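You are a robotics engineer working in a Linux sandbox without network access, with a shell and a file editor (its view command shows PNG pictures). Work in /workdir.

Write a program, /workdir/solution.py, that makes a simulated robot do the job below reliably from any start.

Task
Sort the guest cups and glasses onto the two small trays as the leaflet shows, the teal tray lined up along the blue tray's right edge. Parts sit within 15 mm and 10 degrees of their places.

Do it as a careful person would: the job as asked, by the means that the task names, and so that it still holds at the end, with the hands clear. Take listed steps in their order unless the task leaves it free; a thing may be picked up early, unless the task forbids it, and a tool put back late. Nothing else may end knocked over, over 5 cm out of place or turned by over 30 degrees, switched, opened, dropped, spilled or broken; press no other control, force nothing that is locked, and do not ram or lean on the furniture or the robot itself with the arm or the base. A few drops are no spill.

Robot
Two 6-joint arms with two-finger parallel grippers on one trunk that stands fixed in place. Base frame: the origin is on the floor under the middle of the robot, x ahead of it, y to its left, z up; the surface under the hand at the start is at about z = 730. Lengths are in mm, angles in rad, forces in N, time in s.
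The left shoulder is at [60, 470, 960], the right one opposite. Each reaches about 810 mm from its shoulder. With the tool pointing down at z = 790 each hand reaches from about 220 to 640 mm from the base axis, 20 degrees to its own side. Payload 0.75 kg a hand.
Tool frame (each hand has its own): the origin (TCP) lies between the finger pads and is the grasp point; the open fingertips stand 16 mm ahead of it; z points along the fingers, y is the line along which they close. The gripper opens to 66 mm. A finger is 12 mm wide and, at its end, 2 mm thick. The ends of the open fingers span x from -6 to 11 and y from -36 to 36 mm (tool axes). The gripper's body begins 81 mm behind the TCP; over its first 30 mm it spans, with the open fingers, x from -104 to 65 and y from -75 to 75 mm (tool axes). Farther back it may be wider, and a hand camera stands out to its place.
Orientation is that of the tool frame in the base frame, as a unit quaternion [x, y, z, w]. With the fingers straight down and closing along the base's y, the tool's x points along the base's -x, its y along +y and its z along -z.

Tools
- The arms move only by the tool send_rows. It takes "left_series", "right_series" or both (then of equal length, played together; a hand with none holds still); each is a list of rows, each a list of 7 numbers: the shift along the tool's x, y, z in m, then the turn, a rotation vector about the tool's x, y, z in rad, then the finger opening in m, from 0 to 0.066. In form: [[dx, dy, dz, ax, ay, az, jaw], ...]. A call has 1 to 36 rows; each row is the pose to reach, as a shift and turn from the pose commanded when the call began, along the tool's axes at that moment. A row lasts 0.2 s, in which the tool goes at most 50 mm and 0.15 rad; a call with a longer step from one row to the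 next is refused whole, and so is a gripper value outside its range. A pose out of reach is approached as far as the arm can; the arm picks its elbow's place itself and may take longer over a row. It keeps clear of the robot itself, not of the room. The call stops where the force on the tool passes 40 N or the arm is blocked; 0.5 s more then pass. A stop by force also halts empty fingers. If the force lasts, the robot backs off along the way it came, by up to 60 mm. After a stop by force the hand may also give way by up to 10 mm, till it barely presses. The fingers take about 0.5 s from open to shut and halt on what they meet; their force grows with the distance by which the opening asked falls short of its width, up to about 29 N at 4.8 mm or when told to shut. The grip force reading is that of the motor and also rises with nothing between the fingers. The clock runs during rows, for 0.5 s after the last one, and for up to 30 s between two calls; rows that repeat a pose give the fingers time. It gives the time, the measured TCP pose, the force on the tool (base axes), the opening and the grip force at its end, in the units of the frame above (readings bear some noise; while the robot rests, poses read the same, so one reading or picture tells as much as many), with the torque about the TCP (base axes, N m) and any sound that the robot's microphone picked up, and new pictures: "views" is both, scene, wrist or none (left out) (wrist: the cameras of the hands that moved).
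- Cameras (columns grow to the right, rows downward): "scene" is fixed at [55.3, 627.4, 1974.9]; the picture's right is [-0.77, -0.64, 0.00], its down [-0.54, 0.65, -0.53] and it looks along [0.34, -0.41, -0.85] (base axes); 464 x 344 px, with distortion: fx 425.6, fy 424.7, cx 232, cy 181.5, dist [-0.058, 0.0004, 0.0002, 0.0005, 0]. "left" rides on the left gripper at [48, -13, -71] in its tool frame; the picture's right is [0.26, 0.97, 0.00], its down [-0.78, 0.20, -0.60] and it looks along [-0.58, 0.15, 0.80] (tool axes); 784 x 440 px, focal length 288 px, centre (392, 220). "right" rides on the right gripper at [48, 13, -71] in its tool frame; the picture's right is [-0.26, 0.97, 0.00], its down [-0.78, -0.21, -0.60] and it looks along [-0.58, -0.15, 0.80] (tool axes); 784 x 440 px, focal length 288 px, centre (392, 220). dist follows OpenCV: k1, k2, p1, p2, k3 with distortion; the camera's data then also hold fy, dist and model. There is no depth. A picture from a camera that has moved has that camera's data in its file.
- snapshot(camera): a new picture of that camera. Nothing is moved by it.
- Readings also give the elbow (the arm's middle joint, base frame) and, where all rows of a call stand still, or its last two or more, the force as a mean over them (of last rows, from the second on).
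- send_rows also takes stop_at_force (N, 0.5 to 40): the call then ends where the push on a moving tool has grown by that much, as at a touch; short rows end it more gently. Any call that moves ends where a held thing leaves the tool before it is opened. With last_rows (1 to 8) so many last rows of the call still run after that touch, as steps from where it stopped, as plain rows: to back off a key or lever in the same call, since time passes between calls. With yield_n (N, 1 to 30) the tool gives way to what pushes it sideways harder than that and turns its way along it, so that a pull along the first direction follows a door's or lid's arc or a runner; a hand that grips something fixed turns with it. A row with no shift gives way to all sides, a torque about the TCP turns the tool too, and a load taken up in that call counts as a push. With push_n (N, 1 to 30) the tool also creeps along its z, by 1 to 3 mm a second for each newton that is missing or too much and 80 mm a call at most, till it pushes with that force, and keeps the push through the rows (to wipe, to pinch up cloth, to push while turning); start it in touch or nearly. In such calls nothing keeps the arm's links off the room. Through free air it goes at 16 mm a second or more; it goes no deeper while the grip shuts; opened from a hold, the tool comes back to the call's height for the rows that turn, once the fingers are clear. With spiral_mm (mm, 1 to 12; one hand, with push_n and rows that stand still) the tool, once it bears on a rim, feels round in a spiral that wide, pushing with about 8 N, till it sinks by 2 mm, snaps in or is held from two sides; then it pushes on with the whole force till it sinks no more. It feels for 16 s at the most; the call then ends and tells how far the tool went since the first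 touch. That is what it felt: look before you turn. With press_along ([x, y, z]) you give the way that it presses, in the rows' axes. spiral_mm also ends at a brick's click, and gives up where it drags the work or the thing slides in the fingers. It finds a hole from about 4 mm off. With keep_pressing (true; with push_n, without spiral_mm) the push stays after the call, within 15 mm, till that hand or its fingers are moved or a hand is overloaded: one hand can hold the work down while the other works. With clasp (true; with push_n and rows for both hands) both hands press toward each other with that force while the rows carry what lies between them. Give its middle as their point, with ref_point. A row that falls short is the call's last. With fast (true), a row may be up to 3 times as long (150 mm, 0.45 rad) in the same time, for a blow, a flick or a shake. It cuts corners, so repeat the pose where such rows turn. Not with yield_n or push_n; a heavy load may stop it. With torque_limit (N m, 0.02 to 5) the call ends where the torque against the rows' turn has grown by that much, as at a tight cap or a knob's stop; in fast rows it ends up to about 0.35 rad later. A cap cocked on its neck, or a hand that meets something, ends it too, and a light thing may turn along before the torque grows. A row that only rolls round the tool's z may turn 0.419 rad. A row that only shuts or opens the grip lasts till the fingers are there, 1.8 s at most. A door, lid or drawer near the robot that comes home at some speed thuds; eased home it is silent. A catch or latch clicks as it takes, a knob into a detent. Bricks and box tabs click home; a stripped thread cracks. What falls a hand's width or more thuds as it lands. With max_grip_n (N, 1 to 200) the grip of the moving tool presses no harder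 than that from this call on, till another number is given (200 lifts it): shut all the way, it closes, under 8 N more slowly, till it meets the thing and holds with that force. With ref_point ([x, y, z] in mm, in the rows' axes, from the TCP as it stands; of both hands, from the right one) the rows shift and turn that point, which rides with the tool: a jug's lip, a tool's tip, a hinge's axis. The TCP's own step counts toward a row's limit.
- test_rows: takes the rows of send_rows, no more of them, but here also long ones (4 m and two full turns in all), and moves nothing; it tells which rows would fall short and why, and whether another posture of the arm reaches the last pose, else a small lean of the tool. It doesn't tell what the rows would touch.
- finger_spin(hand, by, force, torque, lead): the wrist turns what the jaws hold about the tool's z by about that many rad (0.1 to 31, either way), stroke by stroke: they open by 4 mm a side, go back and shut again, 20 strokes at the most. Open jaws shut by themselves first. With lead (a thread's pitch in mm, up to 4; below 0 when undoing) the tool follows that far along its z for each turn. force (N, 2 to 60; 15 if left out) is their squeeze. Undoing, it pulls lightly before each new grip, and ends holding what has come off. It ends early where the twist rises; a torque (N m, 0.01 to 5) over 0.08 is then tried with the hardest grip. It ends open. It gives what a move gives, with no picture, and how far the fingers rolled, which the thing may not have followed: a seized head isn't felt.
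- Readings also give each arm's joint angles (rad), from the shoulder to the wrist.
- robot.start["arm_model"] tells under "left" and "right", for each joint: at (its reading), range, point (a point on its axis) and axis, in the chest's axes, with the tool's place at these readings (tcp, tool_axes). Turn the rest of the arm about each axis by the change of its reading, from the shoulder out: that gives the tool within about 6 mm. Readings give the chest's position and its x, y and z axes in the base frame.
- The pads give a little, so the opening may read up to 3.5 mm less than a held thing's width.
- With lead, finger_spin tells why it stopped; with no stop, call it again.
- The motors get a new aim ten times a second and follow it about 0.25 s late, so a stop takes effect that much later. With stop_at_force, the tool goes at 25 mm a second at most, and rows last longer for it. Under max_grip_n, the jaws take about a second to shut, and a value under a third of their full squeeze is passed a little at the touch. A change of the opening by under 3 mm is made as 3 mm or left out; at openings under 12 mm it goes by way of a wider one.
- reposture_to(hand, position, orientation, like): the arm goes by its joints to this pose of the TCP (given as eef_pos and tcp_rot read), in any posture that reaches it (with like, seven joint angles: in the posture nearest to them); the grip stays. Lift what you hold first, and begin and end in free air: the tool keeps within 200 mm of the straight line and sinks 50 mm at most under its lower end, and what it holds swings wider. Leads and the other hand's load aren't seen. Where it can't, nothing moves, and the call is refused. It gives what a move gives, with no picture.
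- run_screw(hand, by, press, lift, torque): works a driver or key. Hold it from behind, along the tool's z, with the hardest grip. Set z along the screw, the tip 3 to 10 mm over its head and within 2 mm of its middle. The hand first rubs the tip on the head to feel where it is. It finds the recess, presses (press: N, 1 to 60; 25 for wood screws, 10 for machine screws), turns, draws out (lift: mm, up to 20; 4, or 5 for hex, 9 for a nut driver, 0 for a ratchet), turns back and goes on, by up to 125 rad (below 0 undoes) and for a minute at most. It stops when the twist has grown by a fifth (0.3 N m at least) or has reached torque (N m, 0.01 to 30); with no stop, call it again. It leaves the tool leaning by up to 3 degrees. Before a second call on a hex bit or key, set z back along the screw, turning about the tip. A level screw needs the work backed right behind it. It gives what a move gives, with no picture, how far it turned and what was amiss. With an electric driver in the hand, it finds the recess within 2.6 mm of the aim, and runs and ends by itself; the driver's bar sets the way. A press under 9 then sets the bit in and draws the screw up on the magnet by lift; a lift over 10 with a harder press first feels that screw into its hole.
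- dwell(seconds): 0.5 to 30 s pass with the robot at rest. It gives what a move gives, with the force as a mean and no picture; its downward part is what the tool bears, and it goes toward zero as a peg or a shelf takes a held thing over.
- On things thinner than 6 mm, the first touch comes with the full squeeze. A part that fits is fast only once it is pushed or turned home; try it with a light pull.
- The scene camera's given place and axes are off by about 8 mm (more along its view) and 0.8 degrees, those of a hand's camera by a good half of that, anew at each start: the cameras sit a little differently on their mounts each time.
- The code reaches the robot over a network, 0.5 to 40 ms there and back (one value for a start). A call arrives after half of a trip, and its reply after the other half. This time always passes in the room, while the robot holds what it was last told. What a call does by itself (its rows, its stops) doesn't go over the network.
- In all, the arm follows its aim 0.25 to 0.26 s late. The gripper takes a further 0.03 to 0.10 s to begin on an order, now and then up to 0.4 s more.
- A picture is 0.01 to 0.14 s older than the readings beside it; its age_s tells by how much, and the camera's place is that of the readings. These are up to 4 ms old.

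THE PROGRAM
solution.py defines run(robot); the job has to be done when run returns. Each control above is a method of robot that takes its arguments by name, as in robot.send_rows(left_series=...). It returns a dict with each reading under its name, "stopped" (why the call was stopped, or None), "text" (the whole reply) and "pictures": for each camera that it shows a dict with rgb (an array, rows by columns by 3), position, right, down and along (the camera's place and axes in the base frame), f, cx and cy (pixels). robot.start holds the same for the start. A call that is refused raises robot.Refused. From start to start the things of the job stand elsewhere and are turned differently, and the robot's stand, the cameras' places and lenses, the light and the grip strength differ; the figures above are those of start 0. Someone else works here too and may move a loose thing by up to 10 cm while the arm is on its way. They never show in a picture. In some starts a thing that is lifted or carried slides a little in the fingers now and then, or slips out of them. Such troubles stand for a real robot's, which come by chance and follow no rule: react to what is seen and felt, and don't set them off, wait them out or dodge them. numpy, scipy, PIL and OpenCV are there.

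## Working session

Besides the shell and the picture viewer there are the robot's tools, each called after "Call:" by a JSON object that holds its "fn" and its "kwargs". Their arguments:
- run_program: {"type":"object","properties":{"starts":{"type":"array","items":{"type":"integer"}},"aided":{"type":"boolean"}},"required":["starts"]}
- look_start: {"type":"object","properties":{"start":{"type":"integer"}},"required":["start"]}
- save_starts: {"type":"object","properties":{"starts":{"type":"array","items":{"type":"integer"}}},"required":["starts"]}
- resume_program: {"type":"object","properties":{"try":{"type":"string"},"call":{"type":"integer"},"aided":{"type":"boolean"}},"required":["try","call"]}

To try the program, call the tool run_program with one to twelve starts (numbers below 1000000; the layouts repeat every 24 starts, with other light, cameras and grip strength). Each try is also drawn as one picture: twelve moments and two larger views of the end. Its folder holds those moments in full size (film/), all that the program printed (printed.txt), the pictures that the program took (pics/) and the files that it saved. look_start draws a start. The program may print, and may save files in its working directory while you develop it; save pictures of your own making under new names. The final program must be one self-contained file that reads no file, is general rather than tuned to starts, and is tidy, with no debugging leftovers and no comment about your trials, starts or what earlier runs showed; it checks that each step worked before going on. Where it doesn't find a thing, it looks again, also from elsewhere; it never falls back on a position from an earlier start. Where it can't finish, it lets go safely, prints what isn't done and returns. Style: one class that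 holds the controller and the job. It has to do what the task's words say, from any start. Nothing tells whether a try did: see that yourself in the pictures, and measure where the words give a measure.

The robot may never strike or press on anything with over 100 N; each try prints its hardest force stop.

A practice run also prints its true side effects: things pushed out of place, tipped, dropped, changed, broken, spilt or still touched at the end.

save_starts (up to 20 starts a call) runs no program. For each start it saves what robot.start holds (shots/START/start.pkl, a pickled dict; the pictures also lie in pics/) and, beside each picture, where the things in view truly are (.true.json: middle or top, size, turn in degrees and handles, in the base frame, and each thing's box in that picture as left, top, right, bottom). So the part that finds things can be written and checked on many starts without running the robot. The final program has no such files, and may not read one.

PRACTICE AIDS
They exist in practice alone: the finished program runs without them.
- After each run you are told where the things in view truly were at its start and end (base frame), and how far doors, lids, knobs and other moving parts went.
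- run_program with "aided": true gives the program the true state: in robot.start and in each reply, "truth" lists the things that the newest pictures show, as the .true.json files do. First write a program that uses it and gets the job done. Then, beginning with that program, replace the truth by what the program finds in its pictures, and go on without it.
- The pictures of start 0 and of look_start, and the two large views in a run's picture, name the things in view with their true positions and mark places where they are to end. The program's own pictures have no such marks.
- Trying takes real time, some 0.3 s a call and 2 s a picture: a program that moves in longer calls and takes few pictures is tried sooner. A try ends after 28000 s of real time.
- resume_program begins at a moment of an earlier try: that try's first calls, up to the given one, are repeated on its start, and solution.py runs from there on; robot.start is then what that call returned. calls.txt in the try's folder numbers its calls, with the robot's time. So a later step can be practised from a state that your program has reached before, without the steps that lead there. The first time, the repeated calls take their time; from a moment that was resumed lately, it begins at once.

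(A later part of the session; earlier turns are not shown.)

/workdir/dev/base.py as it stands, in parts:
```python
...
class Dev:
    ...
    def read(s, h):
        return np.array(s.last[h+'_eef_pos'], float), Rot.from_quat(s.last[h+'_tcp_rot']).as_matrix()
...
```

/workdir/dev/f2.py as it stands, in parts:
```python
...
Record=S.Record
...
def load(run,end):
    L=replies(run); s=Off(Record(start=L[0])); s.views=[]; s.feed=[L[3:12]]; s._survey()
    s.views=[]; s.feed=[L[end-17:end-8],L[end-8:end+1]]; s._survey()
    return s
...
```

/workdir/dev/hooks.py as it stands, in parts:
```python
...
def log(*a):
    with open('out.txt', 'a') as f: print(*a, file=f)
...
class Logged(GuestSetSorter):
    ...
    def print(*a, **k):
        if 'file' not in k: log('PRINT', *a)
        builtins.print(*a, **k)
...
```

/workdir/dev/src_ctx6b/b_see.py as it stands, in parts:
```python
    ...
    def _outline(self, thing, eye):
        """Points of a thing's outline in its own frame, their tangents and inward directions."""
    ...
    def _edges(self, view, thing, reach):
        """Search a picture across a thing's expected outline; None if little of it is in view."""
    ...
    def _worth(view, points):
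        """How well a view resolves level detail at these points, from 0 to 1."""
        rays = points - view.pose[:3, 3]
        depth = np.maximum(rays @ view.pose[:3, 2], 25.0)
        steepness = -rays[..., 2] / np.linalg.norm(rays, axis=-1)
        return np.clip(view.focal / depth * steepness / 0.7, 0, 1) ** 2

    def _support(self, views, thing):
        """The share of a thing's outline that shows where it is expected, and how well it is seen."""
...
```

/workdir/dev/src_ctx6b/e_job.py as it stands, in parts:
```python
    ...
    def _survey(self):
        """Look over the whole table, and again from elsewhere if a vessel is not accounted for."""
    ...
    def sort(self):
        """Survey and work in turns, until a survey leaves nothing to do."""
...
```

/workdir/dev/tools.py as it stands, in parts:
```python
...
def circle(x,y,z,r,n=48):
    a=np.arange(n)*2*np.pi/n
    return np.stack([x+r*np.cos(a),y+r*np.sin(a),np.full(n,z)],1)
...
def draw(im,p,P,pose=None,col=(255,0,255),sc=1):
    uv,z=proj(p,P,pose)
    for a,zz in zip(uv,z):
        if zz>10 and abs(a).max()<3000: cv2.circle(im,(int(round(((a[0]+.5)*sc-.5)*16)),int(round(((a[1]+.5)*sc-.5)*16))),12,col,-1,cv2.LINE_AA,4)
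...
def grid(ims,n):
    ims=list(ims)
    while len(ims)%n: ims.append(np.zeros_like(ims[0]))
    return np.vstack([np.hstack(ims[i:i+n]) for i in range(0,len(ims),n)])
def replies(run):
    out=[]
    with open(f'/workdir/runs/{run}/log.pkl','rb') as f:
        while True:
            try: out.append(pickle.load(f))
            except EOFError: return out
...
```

```bash
cd /workdir; sed -n '2p;39p;56p;71p;180,192p;240,256p' runs/022_start185/out.txt | cut -c1-420; echo; grep -n "SURVEY\|FALLEN\|TURN\|MATCH\|Looking" runs/022_start189/out.txt | head -20;  grep -A1 SURVEY runs/022_start189/out.txt | grep -v SURVEY | grep -o "cleaT([0-9,-]*)[0-9.]*" | tr '\n' ' '; echo; grep -n "SURVEY\|FALLEN\|TURN\|MATCH\|Looking" runs/022_start187/out.txt; grep -A1 SURVEY runs/022_start187/out.txt | grep -v SURVEY | cut -c1-420
```

```text
    pinkD(391,327)0.83 greeD(417,-344)0.83 pinkD(326,-348)0.82 greeD(512,449)0.82 blueD(594,322)0.78 cleaT(592,414)0.78 oranD(692,-224)0.77 blueD(774,-419)0.72 pinkC(284,-437)0.70 cleaT(595,-447)0.67 blueC(668,410)0.67 blacC(611,-361)0.66 yellC(693,326)0.66 greyC(508,298)0.64 cleaT(509,-351)0.61 greeC(435,474)0.59
    pinkD(391,328)0.00 greeD(418,-344)0.00 pinkD(327,-348)0.00 greeD(512,449)0.00 blueD(594,322)0.00 cleaT(593,414)0.00 oranD(692,-224)0.00 blueD(774,-419)0.00 cleaT(595,-447)0.00 blueC(669,411)0.00 blacC(611,-361)0.00 yellC(694,326)0.00 greyC(508,298)0.00 greeC(435,474)0.00
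    pinkD(392,328)0.00 greeD(418,-343)0.00 pinkD(327,-348)0.00 greeD(512,449)0.00 blueD(594,322)0.00 cleaT(593,414)0.00 oranD(692,-224)0.00 blueD(774,-419)0.00 cleaT(595,-447)0.00 blueC(669,411)0.00 blacC(611,-361)0.00 yellC(694,326)0.00 greyC(508,299)0.00 greeC(435,474)0.00
    pinkD(392,327)0.00 greeD(417,-344)0.00 pinkD(327,-348)0.00 greeD(512,449)0.00 blueD(594,322)0.00 cleaT(593,414)0.00 oranD(692,-224)0.00 blueD(774,-419)0.00 cleaT(595,-447)0.00 blueC(669,411)0.00 blacC(611,-361)0.00 yellC(694,326)0.00 greyC(508,298)0.00 greeC(435,474)0.00 pinkC(296,199)0.64 cleaT(423,539)0.44
  #167 t537 r [ 545 -199  875] err [-0.8  1.3 -0.1] [ 0.  -0.1  0.2] F [ 2  1 -1] w 65.7
     see [ 0.4  0.1 -0.7] [-0. -0. -0.] *greeD 1.00/1.00 d0.6
PLACED greeD [4.3 1.5]
  #168 t541 r [ 290 -370 1000] err [2.  2.1 2.1] [ 0.1 -0.   0.5] F [5 3 1] w 65.7
PICK #168 cleaT [423.3 539.9] left az 80 tilt 45
  #169 t546 l [410 466 875] err [-2.  -0.5  0.2] [-0.3  0.1  0.1] F [-6  0  1] w 60.8
     see [-0.1  0.3 -0.8] [ 0.1  0.1 -0.1] *cleaT 0.12/1.00 d1.4
PRINT Looking again: the clear tall glass is not where it was
  #170 t550 l [ 290  370 1000] err [-0.4  3.1 -2.3] [0.3 0.3 0.8] F [ 1  0 -2] w 60.8
SURVEY #179 16 4s [[524.1, 125.1, -0.6], [520.9, -113.1, -0.4], [825.6, 159.5, -14.7]]
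    pinkD(564,-38)0.00 greeD(565,-186)0.00 pinkD(327,-347)0.00 greeD(512,449)0.00 blueD(594,322)0.00 cleaT(592,414)0.00 oranD(692,-223)0.00 blueD(604,-112)0.00 cleaT(595,-446)0.00 blueC(668,411)0.00 blacC(611,-361)0.00 yellC(694,326)0.00 greyC(508,299)0.00 greeC(435,474)0.00 pinkC(445,124)0.00 cleaT(423,539)0.00
  #180 t580 l [ 290  370 1000] err [ 1.4 -2.3  1.4] [ 0.  -0.1  0.2] F [ 6 -4  3] w 65.9
PICK #180 oranD [ 692.4 -223.6] right az 20 tilt 31
PLACED pinkD [1.8 0.6]
  #206 t640 r [ 290 -370 1000] err [0.3 0.7 0.2] [-0.1 -0.2  0.7] F [4 3 1] w 66.1
PICK #206 cleaT [423.1 539.6] left az 80 tilt 45
  #207 t644 l [410 466 875] err [-3. -1. -0.] [-0.4  0.2 -0.7] F [-6  1  0] w 60.8
     see [-0.1 -0.  -0.4] [ 0.1  0.1 -0.1] *cleaT 0.12/1.00 d1.5
PRINT Looking again: the clear tall glass is not where it was
  #208 t649 l [ 290  370 1000] err [-0.6  4.3 -2.3] [0.2 0.2 1.2] F [-2  2 -4] w 60.8
SURVEY #217 16 4s [[524.1, 125.4, -0.5], [521.2, -112.8, -0.5], [825.6, 159.5, -14.7]]
    pinkD(565,-38)0.00 greeD(565,-186)0.00 pinkD(480,-186)0.00 greeD(512,449)0.00 blueD(594,323)0.00 cleaT(592,414)0.00 oranD(520,-111)0.00 blueD(604,-112)0.00 cleaT(595,-446)0.00 blueC(668,411)0.00 blacC(611,-360)0.00 yellC(693,327)0.00 greyC(508,299)0.00 greeC(435,474)0.00 pinkC(446,124)0.00 cleaT(422,539)0.00
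  #218 t679 r [ 290 -370 1000] err [-0.3  0.3  0.5] [ 0.1 -0.1  0.1] F [-1  1  0] w 66.1
PICK #218 cleaT [422.9 540. ] left az 80 tilt 45
  #219 t684 l [410 466 875] err [-0.  -1.4  2. ] [-0.4 -0.3  0. ] F [0 0 1] w 60.8
     see [-0.1 -0.3 -0.4] [ 0.   0.1 -0. ] *cleaT 0.10/1.00 d0.8
PRINT Looking again: the clear tall glass is not where it was
  #220 t688 l [ 290  370 1000] err [-3.1  2.9 -3.9] [0.4 0.4 0.8] F [ 0  0 -1] w 60.8
SURVEY #229 16 3s [[523.9, 125.5, -0.5], [521.1, -112.7, -0.5], [825.6, 159.5, -14.7]]
    pinkD(564,-38)0.00 greeD(565,-186)0.00 pinkD(480,-186)0.00 greeD(512,449)0.00 blueD(594,323)0.00 cleaT(592,415)0.00 oranD(520,-111)0.00 blueD(604,-112)0.00 cleaT(595,-446)0.00 blueC(668,412)0.00 blacC(611,-360)0.00 yellC(693,327)0.00 greyC(507,299)0.00 greeC(435,474)0.00 pinkC(445,124)0.00 cleaT(422,539)0.00

1:SURVEY #11 16 13s [[508.5, 140.5, 1.2], [479.9, -149.3, -5.5], [790.4, 19.3, 14.5]]
37:SURVEY #43 16 7s [[508.6, 139.8, 1.2], [479.7, -150.1, -5.5], [790.4, 19.3, 14.5]]
83:PRINT Looking again: the clear tall glass is not where it was
85:SURVEY #80 16 6s [[508.8, 139.8, 1.2], [513.8, -100.8, 0.3], [790.4, 19.3, 14.5]]
91:PRINT Looking again: the clear tall glass is not where it was
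93:SURVEY #92 16 6s [[508.9, 140.0, 1.2], [513.9, -100.6, 0.2], [790.4, 19.3, 14.5]]
99:PRINT Looking again: the clear tall glass is not where it was
101:SURVEY #104 16 5s [[509.0, 140.2, 1.2], [514.0, -100.3, 0.2], [790.4, 19.3, 14.5]]
107:PRINT Looking again: the clear tall glass is not where it was
109:SURVEY #116 16 4s [[509.0, 140.4, 1.2], [514.1, -100.3, 0.2], [790.4, 19.3, 14.5]]
115:PRINT Looking again: the clear tall glass is not where it was
117:SURVEY #128 16 4s [[508.9, 140.6, 1.2], [514.0, -100.1, 0.2], [790.4, 19.3, 14.5]]
123:PRINT Looking again: the clear tall glass is not where it was
125:SURVEY #140 16 4s [[509.1, 140.7, 1.2], [514.2, -99.9, 0.2], [790.4, 19.3, 14.5]]
131:PRINT Looking again: the clear tall glass is not where it was
133:SURVEY #152 16 5s [[509.0, 140.8, 1.2], [514.1, -99.8, 0.2], [790.4, 19.3, 14.5]]
139:PRINT Looking again: the clear tall glass is not where it was
141:SURVEY #164 16 5s [[509.1, 141.0, 1.2], [514.1, -99.6, 0.2], [790.4, 19.3, 14.5]]
147:PRINT Looking again: the clear tall glass is not where it was
149:SURVEY #176 16 4s [[509.2, 141.0, 1.2], [514.3, -99.5, 0.2], [790.4, 19.3, 14.5]]
cleaT(615,436)0.80 cleaT(593,-453)0.74 cleaT(509,-357)0.71 cleaT(593,-454)0.00 cleaT(509,-358)0.00 cleaT(431,533)0.51 cleaT(593,-454)0.00 cleaT(509,-357)0.00 cleaT(430,532)0.00 cleaT(593,-454)0.00 cleaT(509,-357)0.00 cleaT(430,533)0.00 cleaT(593,-453)0.00 cleaT(509,-356)0.00 cleaT(431,533)0.00 cleaT(593,-453)0.00 cleaT(509,-356)0.00 cleaT(431,534)0.00 cleaT(594,-453)0.00 cleaT(509,-356)0.00 cleaT(431,534)0.00 cleaT(594,-453)0.00 cleaT(509,-356)0.00 cleaT(431,533)0.00 cleaT(594,-453)0.00 cleaT(509,-356)0.00 cleaT(430,533)0.00 cleaT(594,-453)0.00 cleaT(510,-356)0.00 cleaT(431,533)0.00 cleaT(594,-453)0.00 cleaT(510,-356)0.00 cleaT(431,534)0.00 cleaT(594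,-452)0.00 cleaT(510,-356)0.00 cleaT(431,534)0.00 cleaT(594,-452)0.00 cleaT(510,-356)0.00 cleaT(431,534)0.00 cleaT(594,-452)0.00 cleaT(510,-356)0.00 cleaT(431,534)0.00 cleaT(594,-452)0.00 cleaT(510,-356)0.00 cleaT(431,534)0.00 
1:SURVEY #11 16 13s [[538.4, 141.2, -1.0], [456.8, -162.1, -7.4], [834.7, 52.7, 3.9]]
38:FALLEN cup 406,-424 y4 z0 0.65 | tall 672,-547 y302 z0 0.49
39:SURVEY #52 14 70s [[538.6, 141.1, -1.0], [457.1, -161.8, -7.4], [834.7, 52.7, 3.9]]
41:TURN #52 cup right p[424, -424, 763] az5 tilt-29 roll10 -> p[328, 40, 785] az0 tilt55 roll-0 up [335.  40.]
44:MATCH 0.62 [1. 1.]
54:FALLEN tall 672,-547 y302 z0 0.49
55:SURVEY #83 15 41s [[538.6, 141.3, -1.1], [457.1, -161.8, -7.4], [834.7, 52.7, 3.9]]
57:TURN #83 tall right p[675, -554, 760] az-58 tilt17 roll10 -> p[295, -393, 760] az90 tilt17 roll0 lay [ 295. -400.]
60:MATCH 0.38 [-2.  2.]
70:SURVEY #114 15 26s [[538.7, 141.3, -1.1], [457.1, -161.9, -7.4], [834.7, 52.7, 3.9]]
475:FALLEN tall 298,-403 y90 z0 0.58
476:SURVEY #340 15 24s [[536.8, 141.9, -0.8], [533.3, -98.0, -1.2], [834.7, 52.7, 3.9]]
478:TURN #340 tall right p[298, -387, 759] az-90 tilt43 roll-0 -> p[301, -203, 796] az-30 tilt-45 roll0 up [ 295. -200.]
481:MATCH 0.43 [-1. -3.]
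491:SURVEY #362 16 5s [[537.4, 141.1, -0.9], [533.5, -98.9, -1.2], [834.7, 52.7, 3.9]]
519:SURVEY #385 16 4s [[536.9, 140.0, -1.0], [532.9, -99.8, -1.2], [834.7, 52.7, 3.9]]
    greeD(517,410)0.82 cleaT(599,445)0.82 pinkD(346,297)0.82 pinkD(407,-341)0.80 oranD(700,-401)0.78 blueD(602,318)0.76 blueD(783,-369)0.75 cleaT(597,-436)0.73 greeD(519,-455)0.71 cleaT(512,-352)0.69 blueC(704,436)0.67 blacC(603,-353)0.66 greeC(390,407)0.66 greyC(495,316)0.66 yellC(712,305)0.62 pinkC(380,-426)0.59
--
    greeD(517,410)0.00 cleaT(599,445)0.00 pinkD(346,297)0.00 pinkD(408,-341)0.00 oranD(700,-401)0.00 blueD(602,318)0.00 blueD(783,-369)0.00 greeD(520,-455)0.00 cleaT(512,-352)0.00 blueC(705,436)0.00 blacC(603,-353)0.00 greeC(390,407)0.00 greyC(495,316)0.00 yellC(712,305)0.00
--
    greeD(517,410)0.00 cleaT(600,445)0.00 pinkD(346,297)0.00 pinkD(408,-341)0.00 oranD(700,-401)0.00 blueD(602,318)0.00 blueD(784,-369)0.00 greeD(519,-455)0.00 cleaT(512,-351)0.00 blueC(705,436)0.00 blacC(603,-353)0.00 greeC(390,407)0.00 greyC(495,316)0.00 yellC(712,305)0.00 pinkC(337,39)0.50
--
    greeD(517,411)0.00 cleaT(600,446)0.00 pinkD(346,297)0.00 pinkD(408,-341)0.00 oranD(700,-401)0.00 blueD(602,318)0.00 blueD(783,-369)0.00 greeD(520,-455)0.00 cleaT(512,-351)0.00 blueC(705,436)0.00 blacC(603,-353)0.00 greeC(390,407)0.00 greyC(495,316)0.00 yellC(713,305)0.00 pinkC(337,40)0.00
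--
    greeD(493,-22)0.00 cleaT(537,68)0.00 pinkD(578,-23)0.00 pinkD(489,-171)0.00 oranD(535,-96)0.00 blueD(451,-95)0.00 blueD(619,-99)0.00 greeD(576,-173)0.00 cleaT(458,68)0.00 blueC(540,140)0.00 blacC(537,217)0.00 greeC(620,139)0.00 greyC(621,215)0.00 yellC(461,219)0.00 pinkC(458,142)0.00
--
    greeD(494,-23)0.00 cleaT(537,67)0.00 pinkD(578,-24)0.00 pinkD(489,-172)0.00 oranD(535,-97)0.00 blueD(451,-96)0.00 blueD(619,-100)0.00 greeD(576,-174)0.00 cleaT(458,67)0.00 blueC(540,139)0.00 blacC(538,216)0.00 greeC(620,138)0.00 greyC(621,214)0.00 yellC(461,218)0.00 pinkC(458,142)0.00 cleaT(297,-201)0.85
--
    greeD(493,-24)0.00 cleaT(536,66)0.00 pinkD(578,-25)0.00 pinkD(488,-173)0.00 oranD(534,-98)0.00 blueD(451,-97)0.00 blueD(618,-101)0.00 greeD(575,-175)0.00 cleaT(457,67)0.00 blueC(540,138)0.00 blacC(537,215)0.00 greeC(620,137)0.00 greyC(621,213)0.00 yellC(461,218)0.00 pinkC(457,141)0.00 cleaT(618,64)0.00
```

```bash
cd /workdir; cat dev/tools.py; cat dev/g7.py; ls runs/022_start185 runs/022_start185/pics | head -30; df -h /workdir | tail -1
```

```text
import pickle, json, cv2, math, numpy as np
from scipy.spatial.transform import Rotation as Rot
DIM={'guest cup':(28,72),'tall guest glass':(23.5,100),'dimpled guest glass':(26.5,56)}
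def truth(start):
    T={}
    for c in ('scene','left','right'):
        for t in json.load(open(f'/workdir/shots/{start%24}/pics/000_{c}.true.json'))['things']:
            T[(t['name'],tuple(t['centre']))]=t
    return list(T.values())
def campose(p): return np.array(p['position'],float), np.column_stack([p['right'],p['down'],p['along']])
def proj(p,P,pose=None):
    c,R=pose or campose(p)
    q=(np.asarray(P,float)-c)@R
    z=np.maximum(q[...,2],1e-3); x=q[...,0]/z; y=q[...,1]/z
    if 'dist' in p:
        k1,k2,p1,p2,k3=p['dist']; r2=x*x+y*y; g=1+k1*r2+k2*r2*r2+k3*r2**3
        x,y=x*g+2*p1*x*y+p2*(r2+2*x*x), y*g+p1*(r2+2*y*y)+2*p2*x*y
    return np.stack([p['f']*x+p['cx'],p.get('fy',p['f'])*y+p['cy']],-1),q[...,2]
def circle(x,y,z,r,n=48):
    a=np.arange(n)*2*np.pi/n
    return np.stack([x+r*np.cos(a),y+r*np.sin(a),np.full(n,z)],1)
def rrect(L,W,r,n=6,m=12):
    pts=[]
    cs=[(L/2-r,W/2-r),(-L/2+r,W/2-r),(-L/2+r,-W/2+r),(L/2-r,-W/2+r)]
    for k,(cx,cy) in enumerate(cs):
        a=np.linspace(k*np.pi/2,(k+1)*np.pi/2,n)
        arc=np.stack([cx+r*np.cos(a),cy+r*np.sin(a)],1); pts+=list(arc)
        nx=np.array(cs[(k+1)%4])+r*np.array([np.cos(a[-1]),np.sin(a[-1])])
        pts+=list(arc[-1]+(nx-arc[-1])*np.linspace(0,1,m+2)[1:-1,None])
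    return np.array(pts)
def tray_pts(x,y,yaw,z=748,L=255,W=235,r=22):
    q=rrect(L,W,r); c,s=math.cos(yaw),math.sin(yaw)
    return np.stack([x+c*q[:,0]-s*q[:,1],y+s*q[:,0]+c*q[:,1],np.full(len(q),z)],1)
def draw(im,p,P,pose=None,col=(255,0,255),sc=1):
    uv,z=proj(p,P,pose)
    for a,zz in zip(uv,z):
        if zz>10 and abs(a).max()<3000: cv2.circle(im,(int(round(((a[0]+.5)*sc-.5)*16)),int(round(((a[1]+.5)*sc-.5)*16))),12,col,-1,cv2.LINE_AA,4)
def overlay(p,T,pose=None,sc=1):
    im=np.ascontiguousarray(cv2.resize(p['rgb'][...,::-1],None,fx=sc,fy=sc,interpolation=cv2.INTER_CUBIC))
    for t in T:
        x,y,z=t['centre']
        if 'tray' in t['name']: draw(im,p,tray_pts(x,y,math.radians(t['yaw']+90)),pose,sc=sc)
        else: r,h=DIM[t['name']]; draw(im,p,circle(x,y,z+h/2,r,24),pose,sc=sc)
    return im
def grid(ims,n):
    ims=list(ims)
    while len(ims)%n: ims.append(np.zeros_like(ims[0]))
    return np.vstack([np.hstack(ims[i:i+n]) for i in range(0,len(ims),n)])
def replies(run):
    out=[]
    with open(f'/workdir/runs/{run}/log.pkl','rb') as f:
        while True:
            try: out.append(pickle.load(f))
            except EOFError: return out
def sheet(run,ids,n=2,sc=1.0,name='v/a.png'):
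    L=replies(run) if isinstance(run,str) else run; ims=[]
    for i in ids:
        for k,p in (L[i].get('pictures') or {}).items():
            if k=='scene': continue
            im=np.ascontiguousarray(cv2.resize(p['rgb'][...,::-1],None,fx=sc,fy=sc,interpolation=cv2.INTER_AREA)); cv2.putText(im,f'{i}{k[0]}',(5,20),0,.7,(0,0,255),2); ims.append(im)
    cv2.imwrite('/workdir/'+name,grid(ims,n))
from f3 import *
from solution import *
T['39']=[('dimpled',787,-160)]
class Off2(Off):
    def _fit_fallen(s,views,kind,spot):
        v=super()._fit_fallen(views,kind,spot); P=pose_of(v); s.tried.append((v,'%s@%d,%d>%d,%d z%.0f %.2f'%(kind[0],*spot[:2],*v.posts[1].state[:2],P[2,2],v.rating))); return v
def ld(k):
    s=Off2.__new__(Off2); s.__dict__=pickle.load(open(f'/tmp/fall/{k}.pkl','rb')); s.tried=[]; s.fallen=[]; return s
for k in sys.argv[1:]:
    s=ld(k+'_first'); s.clutter=None; s._find_fallen(s.views); c=s.clutter; del s
    s=ld(k); s.clutter=c; t1=time.time(); s._find_fallen(s.views)
    print(k,'%.0f s'%(time.time()-t1),T[k],'\n   found',' | '.join('%s %d,%d y%d z%d %.2f'%(v.kind,*v.posts[1].state[:2].round(),np.degrees(math.atan2(*pose_of(v)[1::-1,2]))%360,round(pose_of(v)[2,2]),v.rating) for v in s.fallen))
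    print('   far from truth:',' | '.join(t for v,t in s.tried if v.rating>.25 and min(math.dist(v.posts[1].state[:2],q[1:]) for q in T[k])>35))
    s.views=None; s.tried=[]; pickle.dump(s.__dict__,open(f'/tmp/fall/s{k}.pkl','wb')); del s
runs/022_start185:
calls.txt
film
film.png
lag.txt
log.pkl
out.txt
pics
printed.txt
solution.py

runs/022_start185/pics:
000_left.json
000_left.png
000_right.json
000_right.png
000_scene.json
000_scene.png
003_left.json
003_left.png
003_right.json
003_right.png
004_left.json
004_left.png
004_right.json
004_right.png
006_left.json
006_left.png
006_right.json
006_right.png
/dev/vda        252G   30G   52G  37% /
```

```bash
cd /workdir/dev; export OMP_NUM_THREADS=1; cat f3.py; python3 -c "
from tools import *
L=replies('022_start185')
ims=[]
for i in [101,102,103,169]:
    p=L[i]['pictures']['left']; im=np.ascontiguousarray(p['rgb'][...,::-1]); draw(im,p,circle(423,539,830,23.5,12)); cv2.putText(im,str(i),(5,20),0,.7,(0,0,255),2); ims.append(im)
cv2.imwrite('../v/a.png',grid(ims,2))
"
```

```text
from f2 import *
# crops of fallen things in the best views
T={'167':[('cup',442,384),('cup',480,-378),('dimpled',436,-321),('tall',644,505)],'169':[('cup',444,346),('cup',744,329),('tall',540,-555),('dimpled',524,393)],
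'170':[('cup',594,385),('cup',715,322),('tall',563,489),('dimpled',766,-462)],'171':[('cup',438,379),('cup',704,568),('tall',545,-361)],
'141':[('tall',621,458),('dimpled',493,399),('dimpled',502,291)],'162':[('tall',335,-85)],'124':[('tall',690,-404)],'179':[('tall',639,-504)],'165':[('cup',329,233),('dimpled',310,150)]}
if __name__=='__main__':
  ims=[]
  for k in ('170','141','162'):
    s=cached(k)
    for kind,x,y in T[k][2*(k=='170'):]:
        P=np.array([x,y,755.]); vs=[v for v in s.views if s._unhidden(v,P+S.ring(25,0,8)).all()]
        vs.sort(key=lambda v:-s._worth(v,P)-.01*v.focal/s._project(v,P)[1]); print(k,kind,len(vs),[round(float(s._worth(v,P)),2) for v in vs])
        for v in vs[:7]:
            c,d=s._project(v,P); z=200/(130*v.focal/d); M=np.float32([[z,0,100-z*c[0]],[0,z,100-z*c[1]]])
            ims.append(cv2.warpAffine(v.rgb[...,::-1],M,(200,200),flags=cv2.INTER_CUBIC))
        ims+=[0*ims[0]]*(-len(ims)%7)
  cv2.imwrite('/workdir/v/a.png',grid(ims,7))
```

View /workdir/v/a.png

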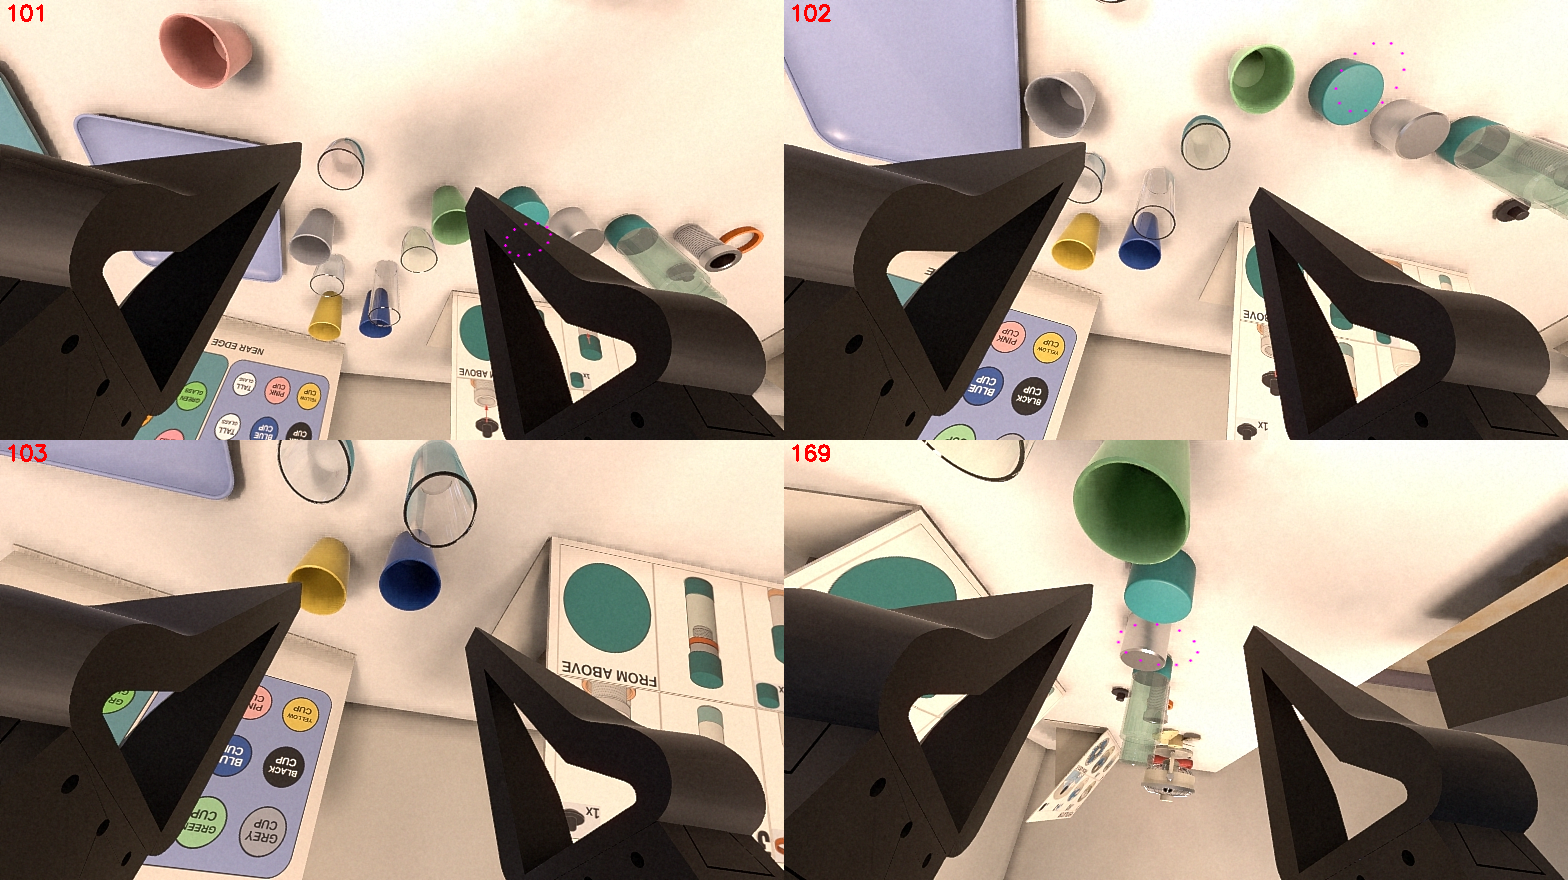

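```bash
cd /workdir/dev; export OMP_NUM_THREADS=1; cat f2.py | head -50; ls /tmp/fall | head -50; ls ../runs | tail -40 | tr '\n' ' '
```

```text
"""cache of surveys with fallen vessels -> /tmp/fall/NAME.pkl (sorter state + views)"""
import sys,os,re; sys.path.insert(0,'/workdir/dev'); sys.path.insert(0,'/workdir')
from tools import *
import solution as S, time
Record=S.Record
np.set_printoptions(suppress=True,linewidth=200)
class Off(S.GuestSetSorter):
    def _tour(s,st):
        vs=[]
        for r in s.feed.pop(0):
            s.reply=r; vs+=[s._new_view(a) for a in s.arms]
        s.views+=vs; return vs
def load(run,end):
    L=replies(run); s=Off(Record(start=L[0])); s.views=[]; s.feed=[L[3:12]]; s._survey()
    s.views=[]; s.feed=[L[end-17:end-8],L[end-8:end+1]]; s._survey()
    return s
CASES={'167':('020_start167',71),'169':('020_start169',73),'170':('020_start170',74),'171':('020_start171',72),'141':('017_start141',295),'162':('018_start162',292),'124':('016_start124',None),'39':('011_start39',None),'165':('019_start165',None),'179':('021_start179',None)}
def cached(k):
    s=Off.__new__(Off); s.__dict__=pickle.load(open(f'/tmp/fall/{k}.pkl','rb')); return s
if __name__=='__main__':
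    os.makedirs('/tmp/fall',exist_ok=True)
    for k in sys.argv[1:]:
        run,end=CASES[k]
        end=[int(re.search(r'#(\d+)',l)[1]) for l in open(f'/workdir/runs/{run}/out.txt') if l.startswith('SURVEY')][-1]
        s=load(run,end); s.robot=None; s.reply={k:v for k,v in s.reply.items() if k!='pictures'}
        pickle.dump(s.__dict__,open(f'/tmp/fall/{k}.pkl','wb')); print(k,end,len(s.vessels),len(s.views))
124.pkl
124_first.pkl
141.pkl
141_first.pkl
162.pkl
162_first.pkl
165.pkl
167.pkl
167_first.pkl
169.pkl
169_first.pkl
170.pkl
170_first.pkl
171.pkl
171_first.pkl
179.pkl
179_first.pkl
39.pkl
39_first.pkl
m141.pkl
m170.pkl
m179.pkl
maps.pkl
s124.pkl
s141.pkl
s162.pkl
s167.pkl
s169.pkl
s170.pkl
s171.pkl
s179.pkl
s39.pkl
017_start150 017_start151 017_start152 018_start153 018_start154 018_start155 018_start156 018_start157 018_start158 018_start159 018_start160 018_start161 018_start162 018_start163 018_start164 019_start165 020_start166 020_start167 020_start168 020_start169 020_start170 020_start171 021_start172 021_start173 021_start174 021_start175 021_start176 021_start177 021_start178 021_start179 021_start180 021_start181 021_start182 021_start183 022_start184 022_start185 022_start186 022_start187 022_start188 022_start189 
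```

```bash
cd /workdir/dev; export OMP_NUM_THREADS=1; cat > p1.py <<'E'
from f2 import *
def first(run,n):
    out=[]
    with open(f'/workdir/runs/{run}/log.pkl','rb') as f:
        for _ in range(n): out.append(pickle.load(f))
    return out
def desc(s,v):
    rows=[]
    for view in s.views:
        e=s._edges(view,v,3)
        if e: rows.append((e.share*float(s._worth(view,np.array([*v.state[:2],v.state[2]+v.shape.height]))), e.hits/e.count, e.hits/max(len(s._outline(v,view.pose[:3,3])[0]),1)))
    su=s._support(s.views,v)
    return su, sorted([round(r[2],2) for r in rows],reverse=True)[:4]
class Q(Off):
    def _find_fallen(s,views): pass
for run,end in [('022_start185',107),('022_start189',43)]+[('021_start%d'%k,None) for k in range(172,184)]:
    L=first(run,(end or 11)+1); s=Q(Record(start=L[0])); s.views=[]; s.feed=[L[3:12]]; s._survey()
    if end:
        s.views=[]; s.feed=[L[end-17:end-8],L[end-8:end+1]] if run.endswith('9') else [L[end-8:end+1]]*2; s._survey()
    R=[(desc(s,v),v) for v in s.vessels]
    R.sort(key=lambda r:r[0][1][1] if len(r[0][1])>1 else 0)
    print(run,len(R),' | '.join('%s(%d,%d) %.2f/%.1f %s'%(v.kind[0],*v.state[:2],*d[0],d[1]) for d,v in R[:3]), 'min su glass %.2f'%min(d[0][0] for d,v in R if v.kind!='cup'), 'tall %.2f'%min(d[0][0] for d,v in R if v.kind=='tall'),flush=True)
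E
python3 p1.py
```

```text
022_start185 16 t(423,539) 0.64/1.3 [0.8, 0.03] | d(326,-348) 0.99/1.7 [1.0, 0.35, 0.3] | d(594,322) 0.87/2.8 [0.88, 0.72, 0.62, 0.53] min su glass 0.64 tall 0.64Traceback (most recent call last):
  File "/workdir/dev/p1.py", line 19, in <module>
    s.views=[]; s.feed=[L[end-17:end-8],L[end-8:end+1]] if run.endswith('9') else [L[end-8:end+1]]*2; s._survey()
                                                                                                      ~~~~~~~~~^^
  File "/workdir/solution.py", line 1180, in _survey
    views += self._tour(np.add(SURVEY, shift))
             ~~~~~~~~~~^^^^^^^^^^^^^^^^^^^^^^^
  File "/workdir/dev/f2.py", line 11, in _tour
    s.reply=r; vs+=[s._new_view(a) for a in s.arms]
                    ~~~~~~~~~~~^^^
  File "/workdir/solution.py", line 328, in _new_view
    picture = self.reply["pictures"][arm.name]
              ~~~~~~~~~~~~~~~~~~~~~~^^^^^^^^^^
KeyError: 'left'
```

```bash
cd /workdir/dev; export OMP_NUM_THREADS=1; sed -i "s/s.feed=\[L\[end-17:end-8\],L\[end-8:end+1\]\] if run.endswith('9') else /s.feed=/; s/\[('022_start185',107),/[/" p1.py; python3 p1.py
```

```text
022_start189 16 d(294,-353) 0.95/1.0 [0.95] | t(431,533) 0.70/1.4 [0.95, 0.05, 0.0] | c(334,366) 0.83/1.6 [0.76, 0.36, 0.19] min su glass 0.70 tall 0.70
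021_start172 16 d(306,-311) 1.00/1.4 [1.0, 0.35] | c(355,449) 0.83/1.4 [0.79, 0.37] | d(317,325) 1.00/1.9 [1.0, 0.6, 0.3] min su glass 0.79 tall 0.90
021_start173 16 c(321,-435) 0.72/1.0 [0.72] | d(289,-300) 0.97/1.6 [1.0, 0.33, 0.25] | c(386,454) 0.81/2.7 [0.72, 0.56, 0.4, 0.27] min su glass 0.83 tall 0.87
021_start174 16 c(787,314) 0.52/2.6 [0.71, 0.6, 0.57, 0.51] | c(416,443) 0.76/3.7 [0.8, 0.67, 0.64, 0.39] | c(688,346) 0.64/3.5 [0.93, 0.74, 0.52, 0.51] min su glass 0.87 tall 0.89
021_start175 16 c(773,383) 0.66/2.6 [0.75, 0.71, 0.69, 0.6] | c(677,365) 0.69/3.4 [0.88, 0.71, 0.7, 0.7] | c(491,323) 0.70/4.6 [0.87, 0.76, 0.72, 0.64] min su glass 0.85 tall 0.90
021_start176 16 c(312,395) 0.92/1.0 [0.92] | c(507,323) 0.74/3.9 [0.78, 0.77, 0.67, 0.64] | c(615,-332) 0.71/3.2 [0.88, 0.79, 0.71, 0.67] min su glass 0.81 tall 0.90
021_start177 16 c(337,422) 0.79/1.0 [0.79] | c(504,308) 0.56/4.1 [0.64, 0.53, 0.51, 0.49] | c(362,-435) 0.89/2.2 [0.87, 0.59, 0.26, 0.21] min su glass 0.87 tall 0.88
021_start178 16 c(606,-335) 0.62/3.5 [0.69, 0.69, 0.63, 0.59] | c(664,354) 0.67/3.5 [0.71, 0.71, 0.7, 0.69] | c(769,402) 0.71/2.5 [0.84, 0.74, 0.67, 0.61] min su glass 0.81 tall 0.88
021_start179 16 c(348,-436) 0.76/1.9 [0.8, 0.4, 0.25] | c(678,320) 0.71/3.6 [0.83, 0.69, 0.64, 0.6] | c(482,321) 0.71/5.0 [0.82, 0.78, 0.73, 0.63] min su glass 0.84 tall 0.91
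021_start180 16 c(310,-421) 0.76/1.0 [0.76] | c(286,377) 0.83/1.0 [0.83] | d(290,-246) 0.93/1.9 [0.7, 0.57, 0.45] min su glass 0.86 tall 0.89
021_start181 16 c(433,446) 0.76/3.8 [0.84, 0.72, 0.67, 0.44] | c(730,423) 0.79/2.9 [0.93, 0.77, 0.7, 0.69] | c(382,-431) 0.82/3.5 [0.8, 0.77, 0.43, 0.4] min su glass 0.85 tall 0.86
021_start182 16 c(416,-440) 0.84/3.5 [0.84, 0.66, 0.62, 0.51] | c(400,459) 0.87/3.4 [0.84, 0.73, 0.59, 0.44] | c(623,-364) 0.78/3.0 [0.88, 0.76, 0.76, 0.73] min su glass 0.82 tall 0.90
021_start183 16 d(315,-351) 0.98/1.3 [0.97, 0.28] | c(554,501) 0.65/2.2 [0.7, 0.67, 0.62, 0.49] | d(351,302) 0.96/2.3 [1.0, 0.72, 0.47] min su glass 0.80 tall 0.85
```

```bash
cd /workdir; python3 - <<'E'
import glob,re,math
for f in sorted(glob.glob('runs/0[12]*/out.txt')):
    if not re.search(r'/0(1[5-9]|2[01])_',f): continue
    L=open(f).read().split('\n')
    for i,l in enumerate(L):
        if 'not where' in l and l.startswith('PRINT'):
            see=[x for x in L[max(0,i-3):i] if ' see ' in x]
            print(f[5:-8],l[21:50],'|',re.sub(r'.*\] ','',see[-1])[:110] if see else '')
E
```

```text
015_start108 the pink dimpled glass is not | *pinkD 0.07/1.00 d0.6
015_start88 the blue dimpled glass is not | *blueD 0.07/1.00 d1.3
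015_start89 the pink dimpled glass is not | *pinkD 0.00/1.00 d0.4
015_start98 the green dimpled glass is no | greeD 0.10/1.00 d0.1 blueD 0.17/0.45 d1.1 *cleaT 0.15/1.00 d0.7
016_start121 the clear tall glass is not w | *cleaT 0.12/1.00 d6.4
016_start121 the blue dimpled glass is not | *blueD 0.10/1.00 d2.7
016_start123 the clear tall glass is not w | *cleaT 0.12/1.00 d0.5
016_start124 the orange dimpled glass is n | *oranD 0.12/1.00 d3.0
016_start127 the clear tall glass is not w | *blueTy 0.71/0.29 d0.4 cleaT 0.08/0.63 d0.2
016_start129 the blue dimpled glass is not | *blueD 0.20/1.00 d2.3
016_start133 the grey cup is not where it  | *greyC 0.00/1.00 d0.4
016_start135 the green dimpled glass is no | *greeD 0.07/1.00 d1.4
016_start140 the blue dimpled glass is not | *blueD 0.07/1.00 d2.7
016_start140 the pink dimpled glass is not | *pinkD 0.10/1.00 d1.9
016_start140 the clear tall glass is not w | *cleaT 0.25/1.00 d1.8
016_start98 the pink dimpled glass is not | *pinkD 0.10/1.00 d1.2
016_start98 the blue dimpled glass is not | *blueD 0.17/1.00 d1.1
017_start141 the yellow cup is not where i | *yellC 0.17/0.82 d0.5
017_start144 the blue cup is not where it  | *blueC 0.04/1.00 d1.0
017_start145 the blue dimpled glass is not | *blueD 0.02/1.00 d0.4
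018_start154 the green dimpled glass is no | *greeD 0.00/1.00 d0.2
018_start155 the teal tray is not where it | *tealTy 0.00/0.26 d0.3
018_start163 the orange dimpled glass is n | *oranD 0.00/1.00 d0.4
021_start173 the teal tray is not where it | *tealTy 0.00/0.31 d0.7
021_start175 the blue dimpled glass is not | *blueD 0.25/1.00 d0.9
021_start178 the teal tray is not where it | *tealTy 0.00/0.27 d0.3
021_start179 the green cup is not where it | *greeC 0.00/1.00 d0.3
021_start181 the green dimpled glass is no | *greeD 0.00/1.00 d0.2
```

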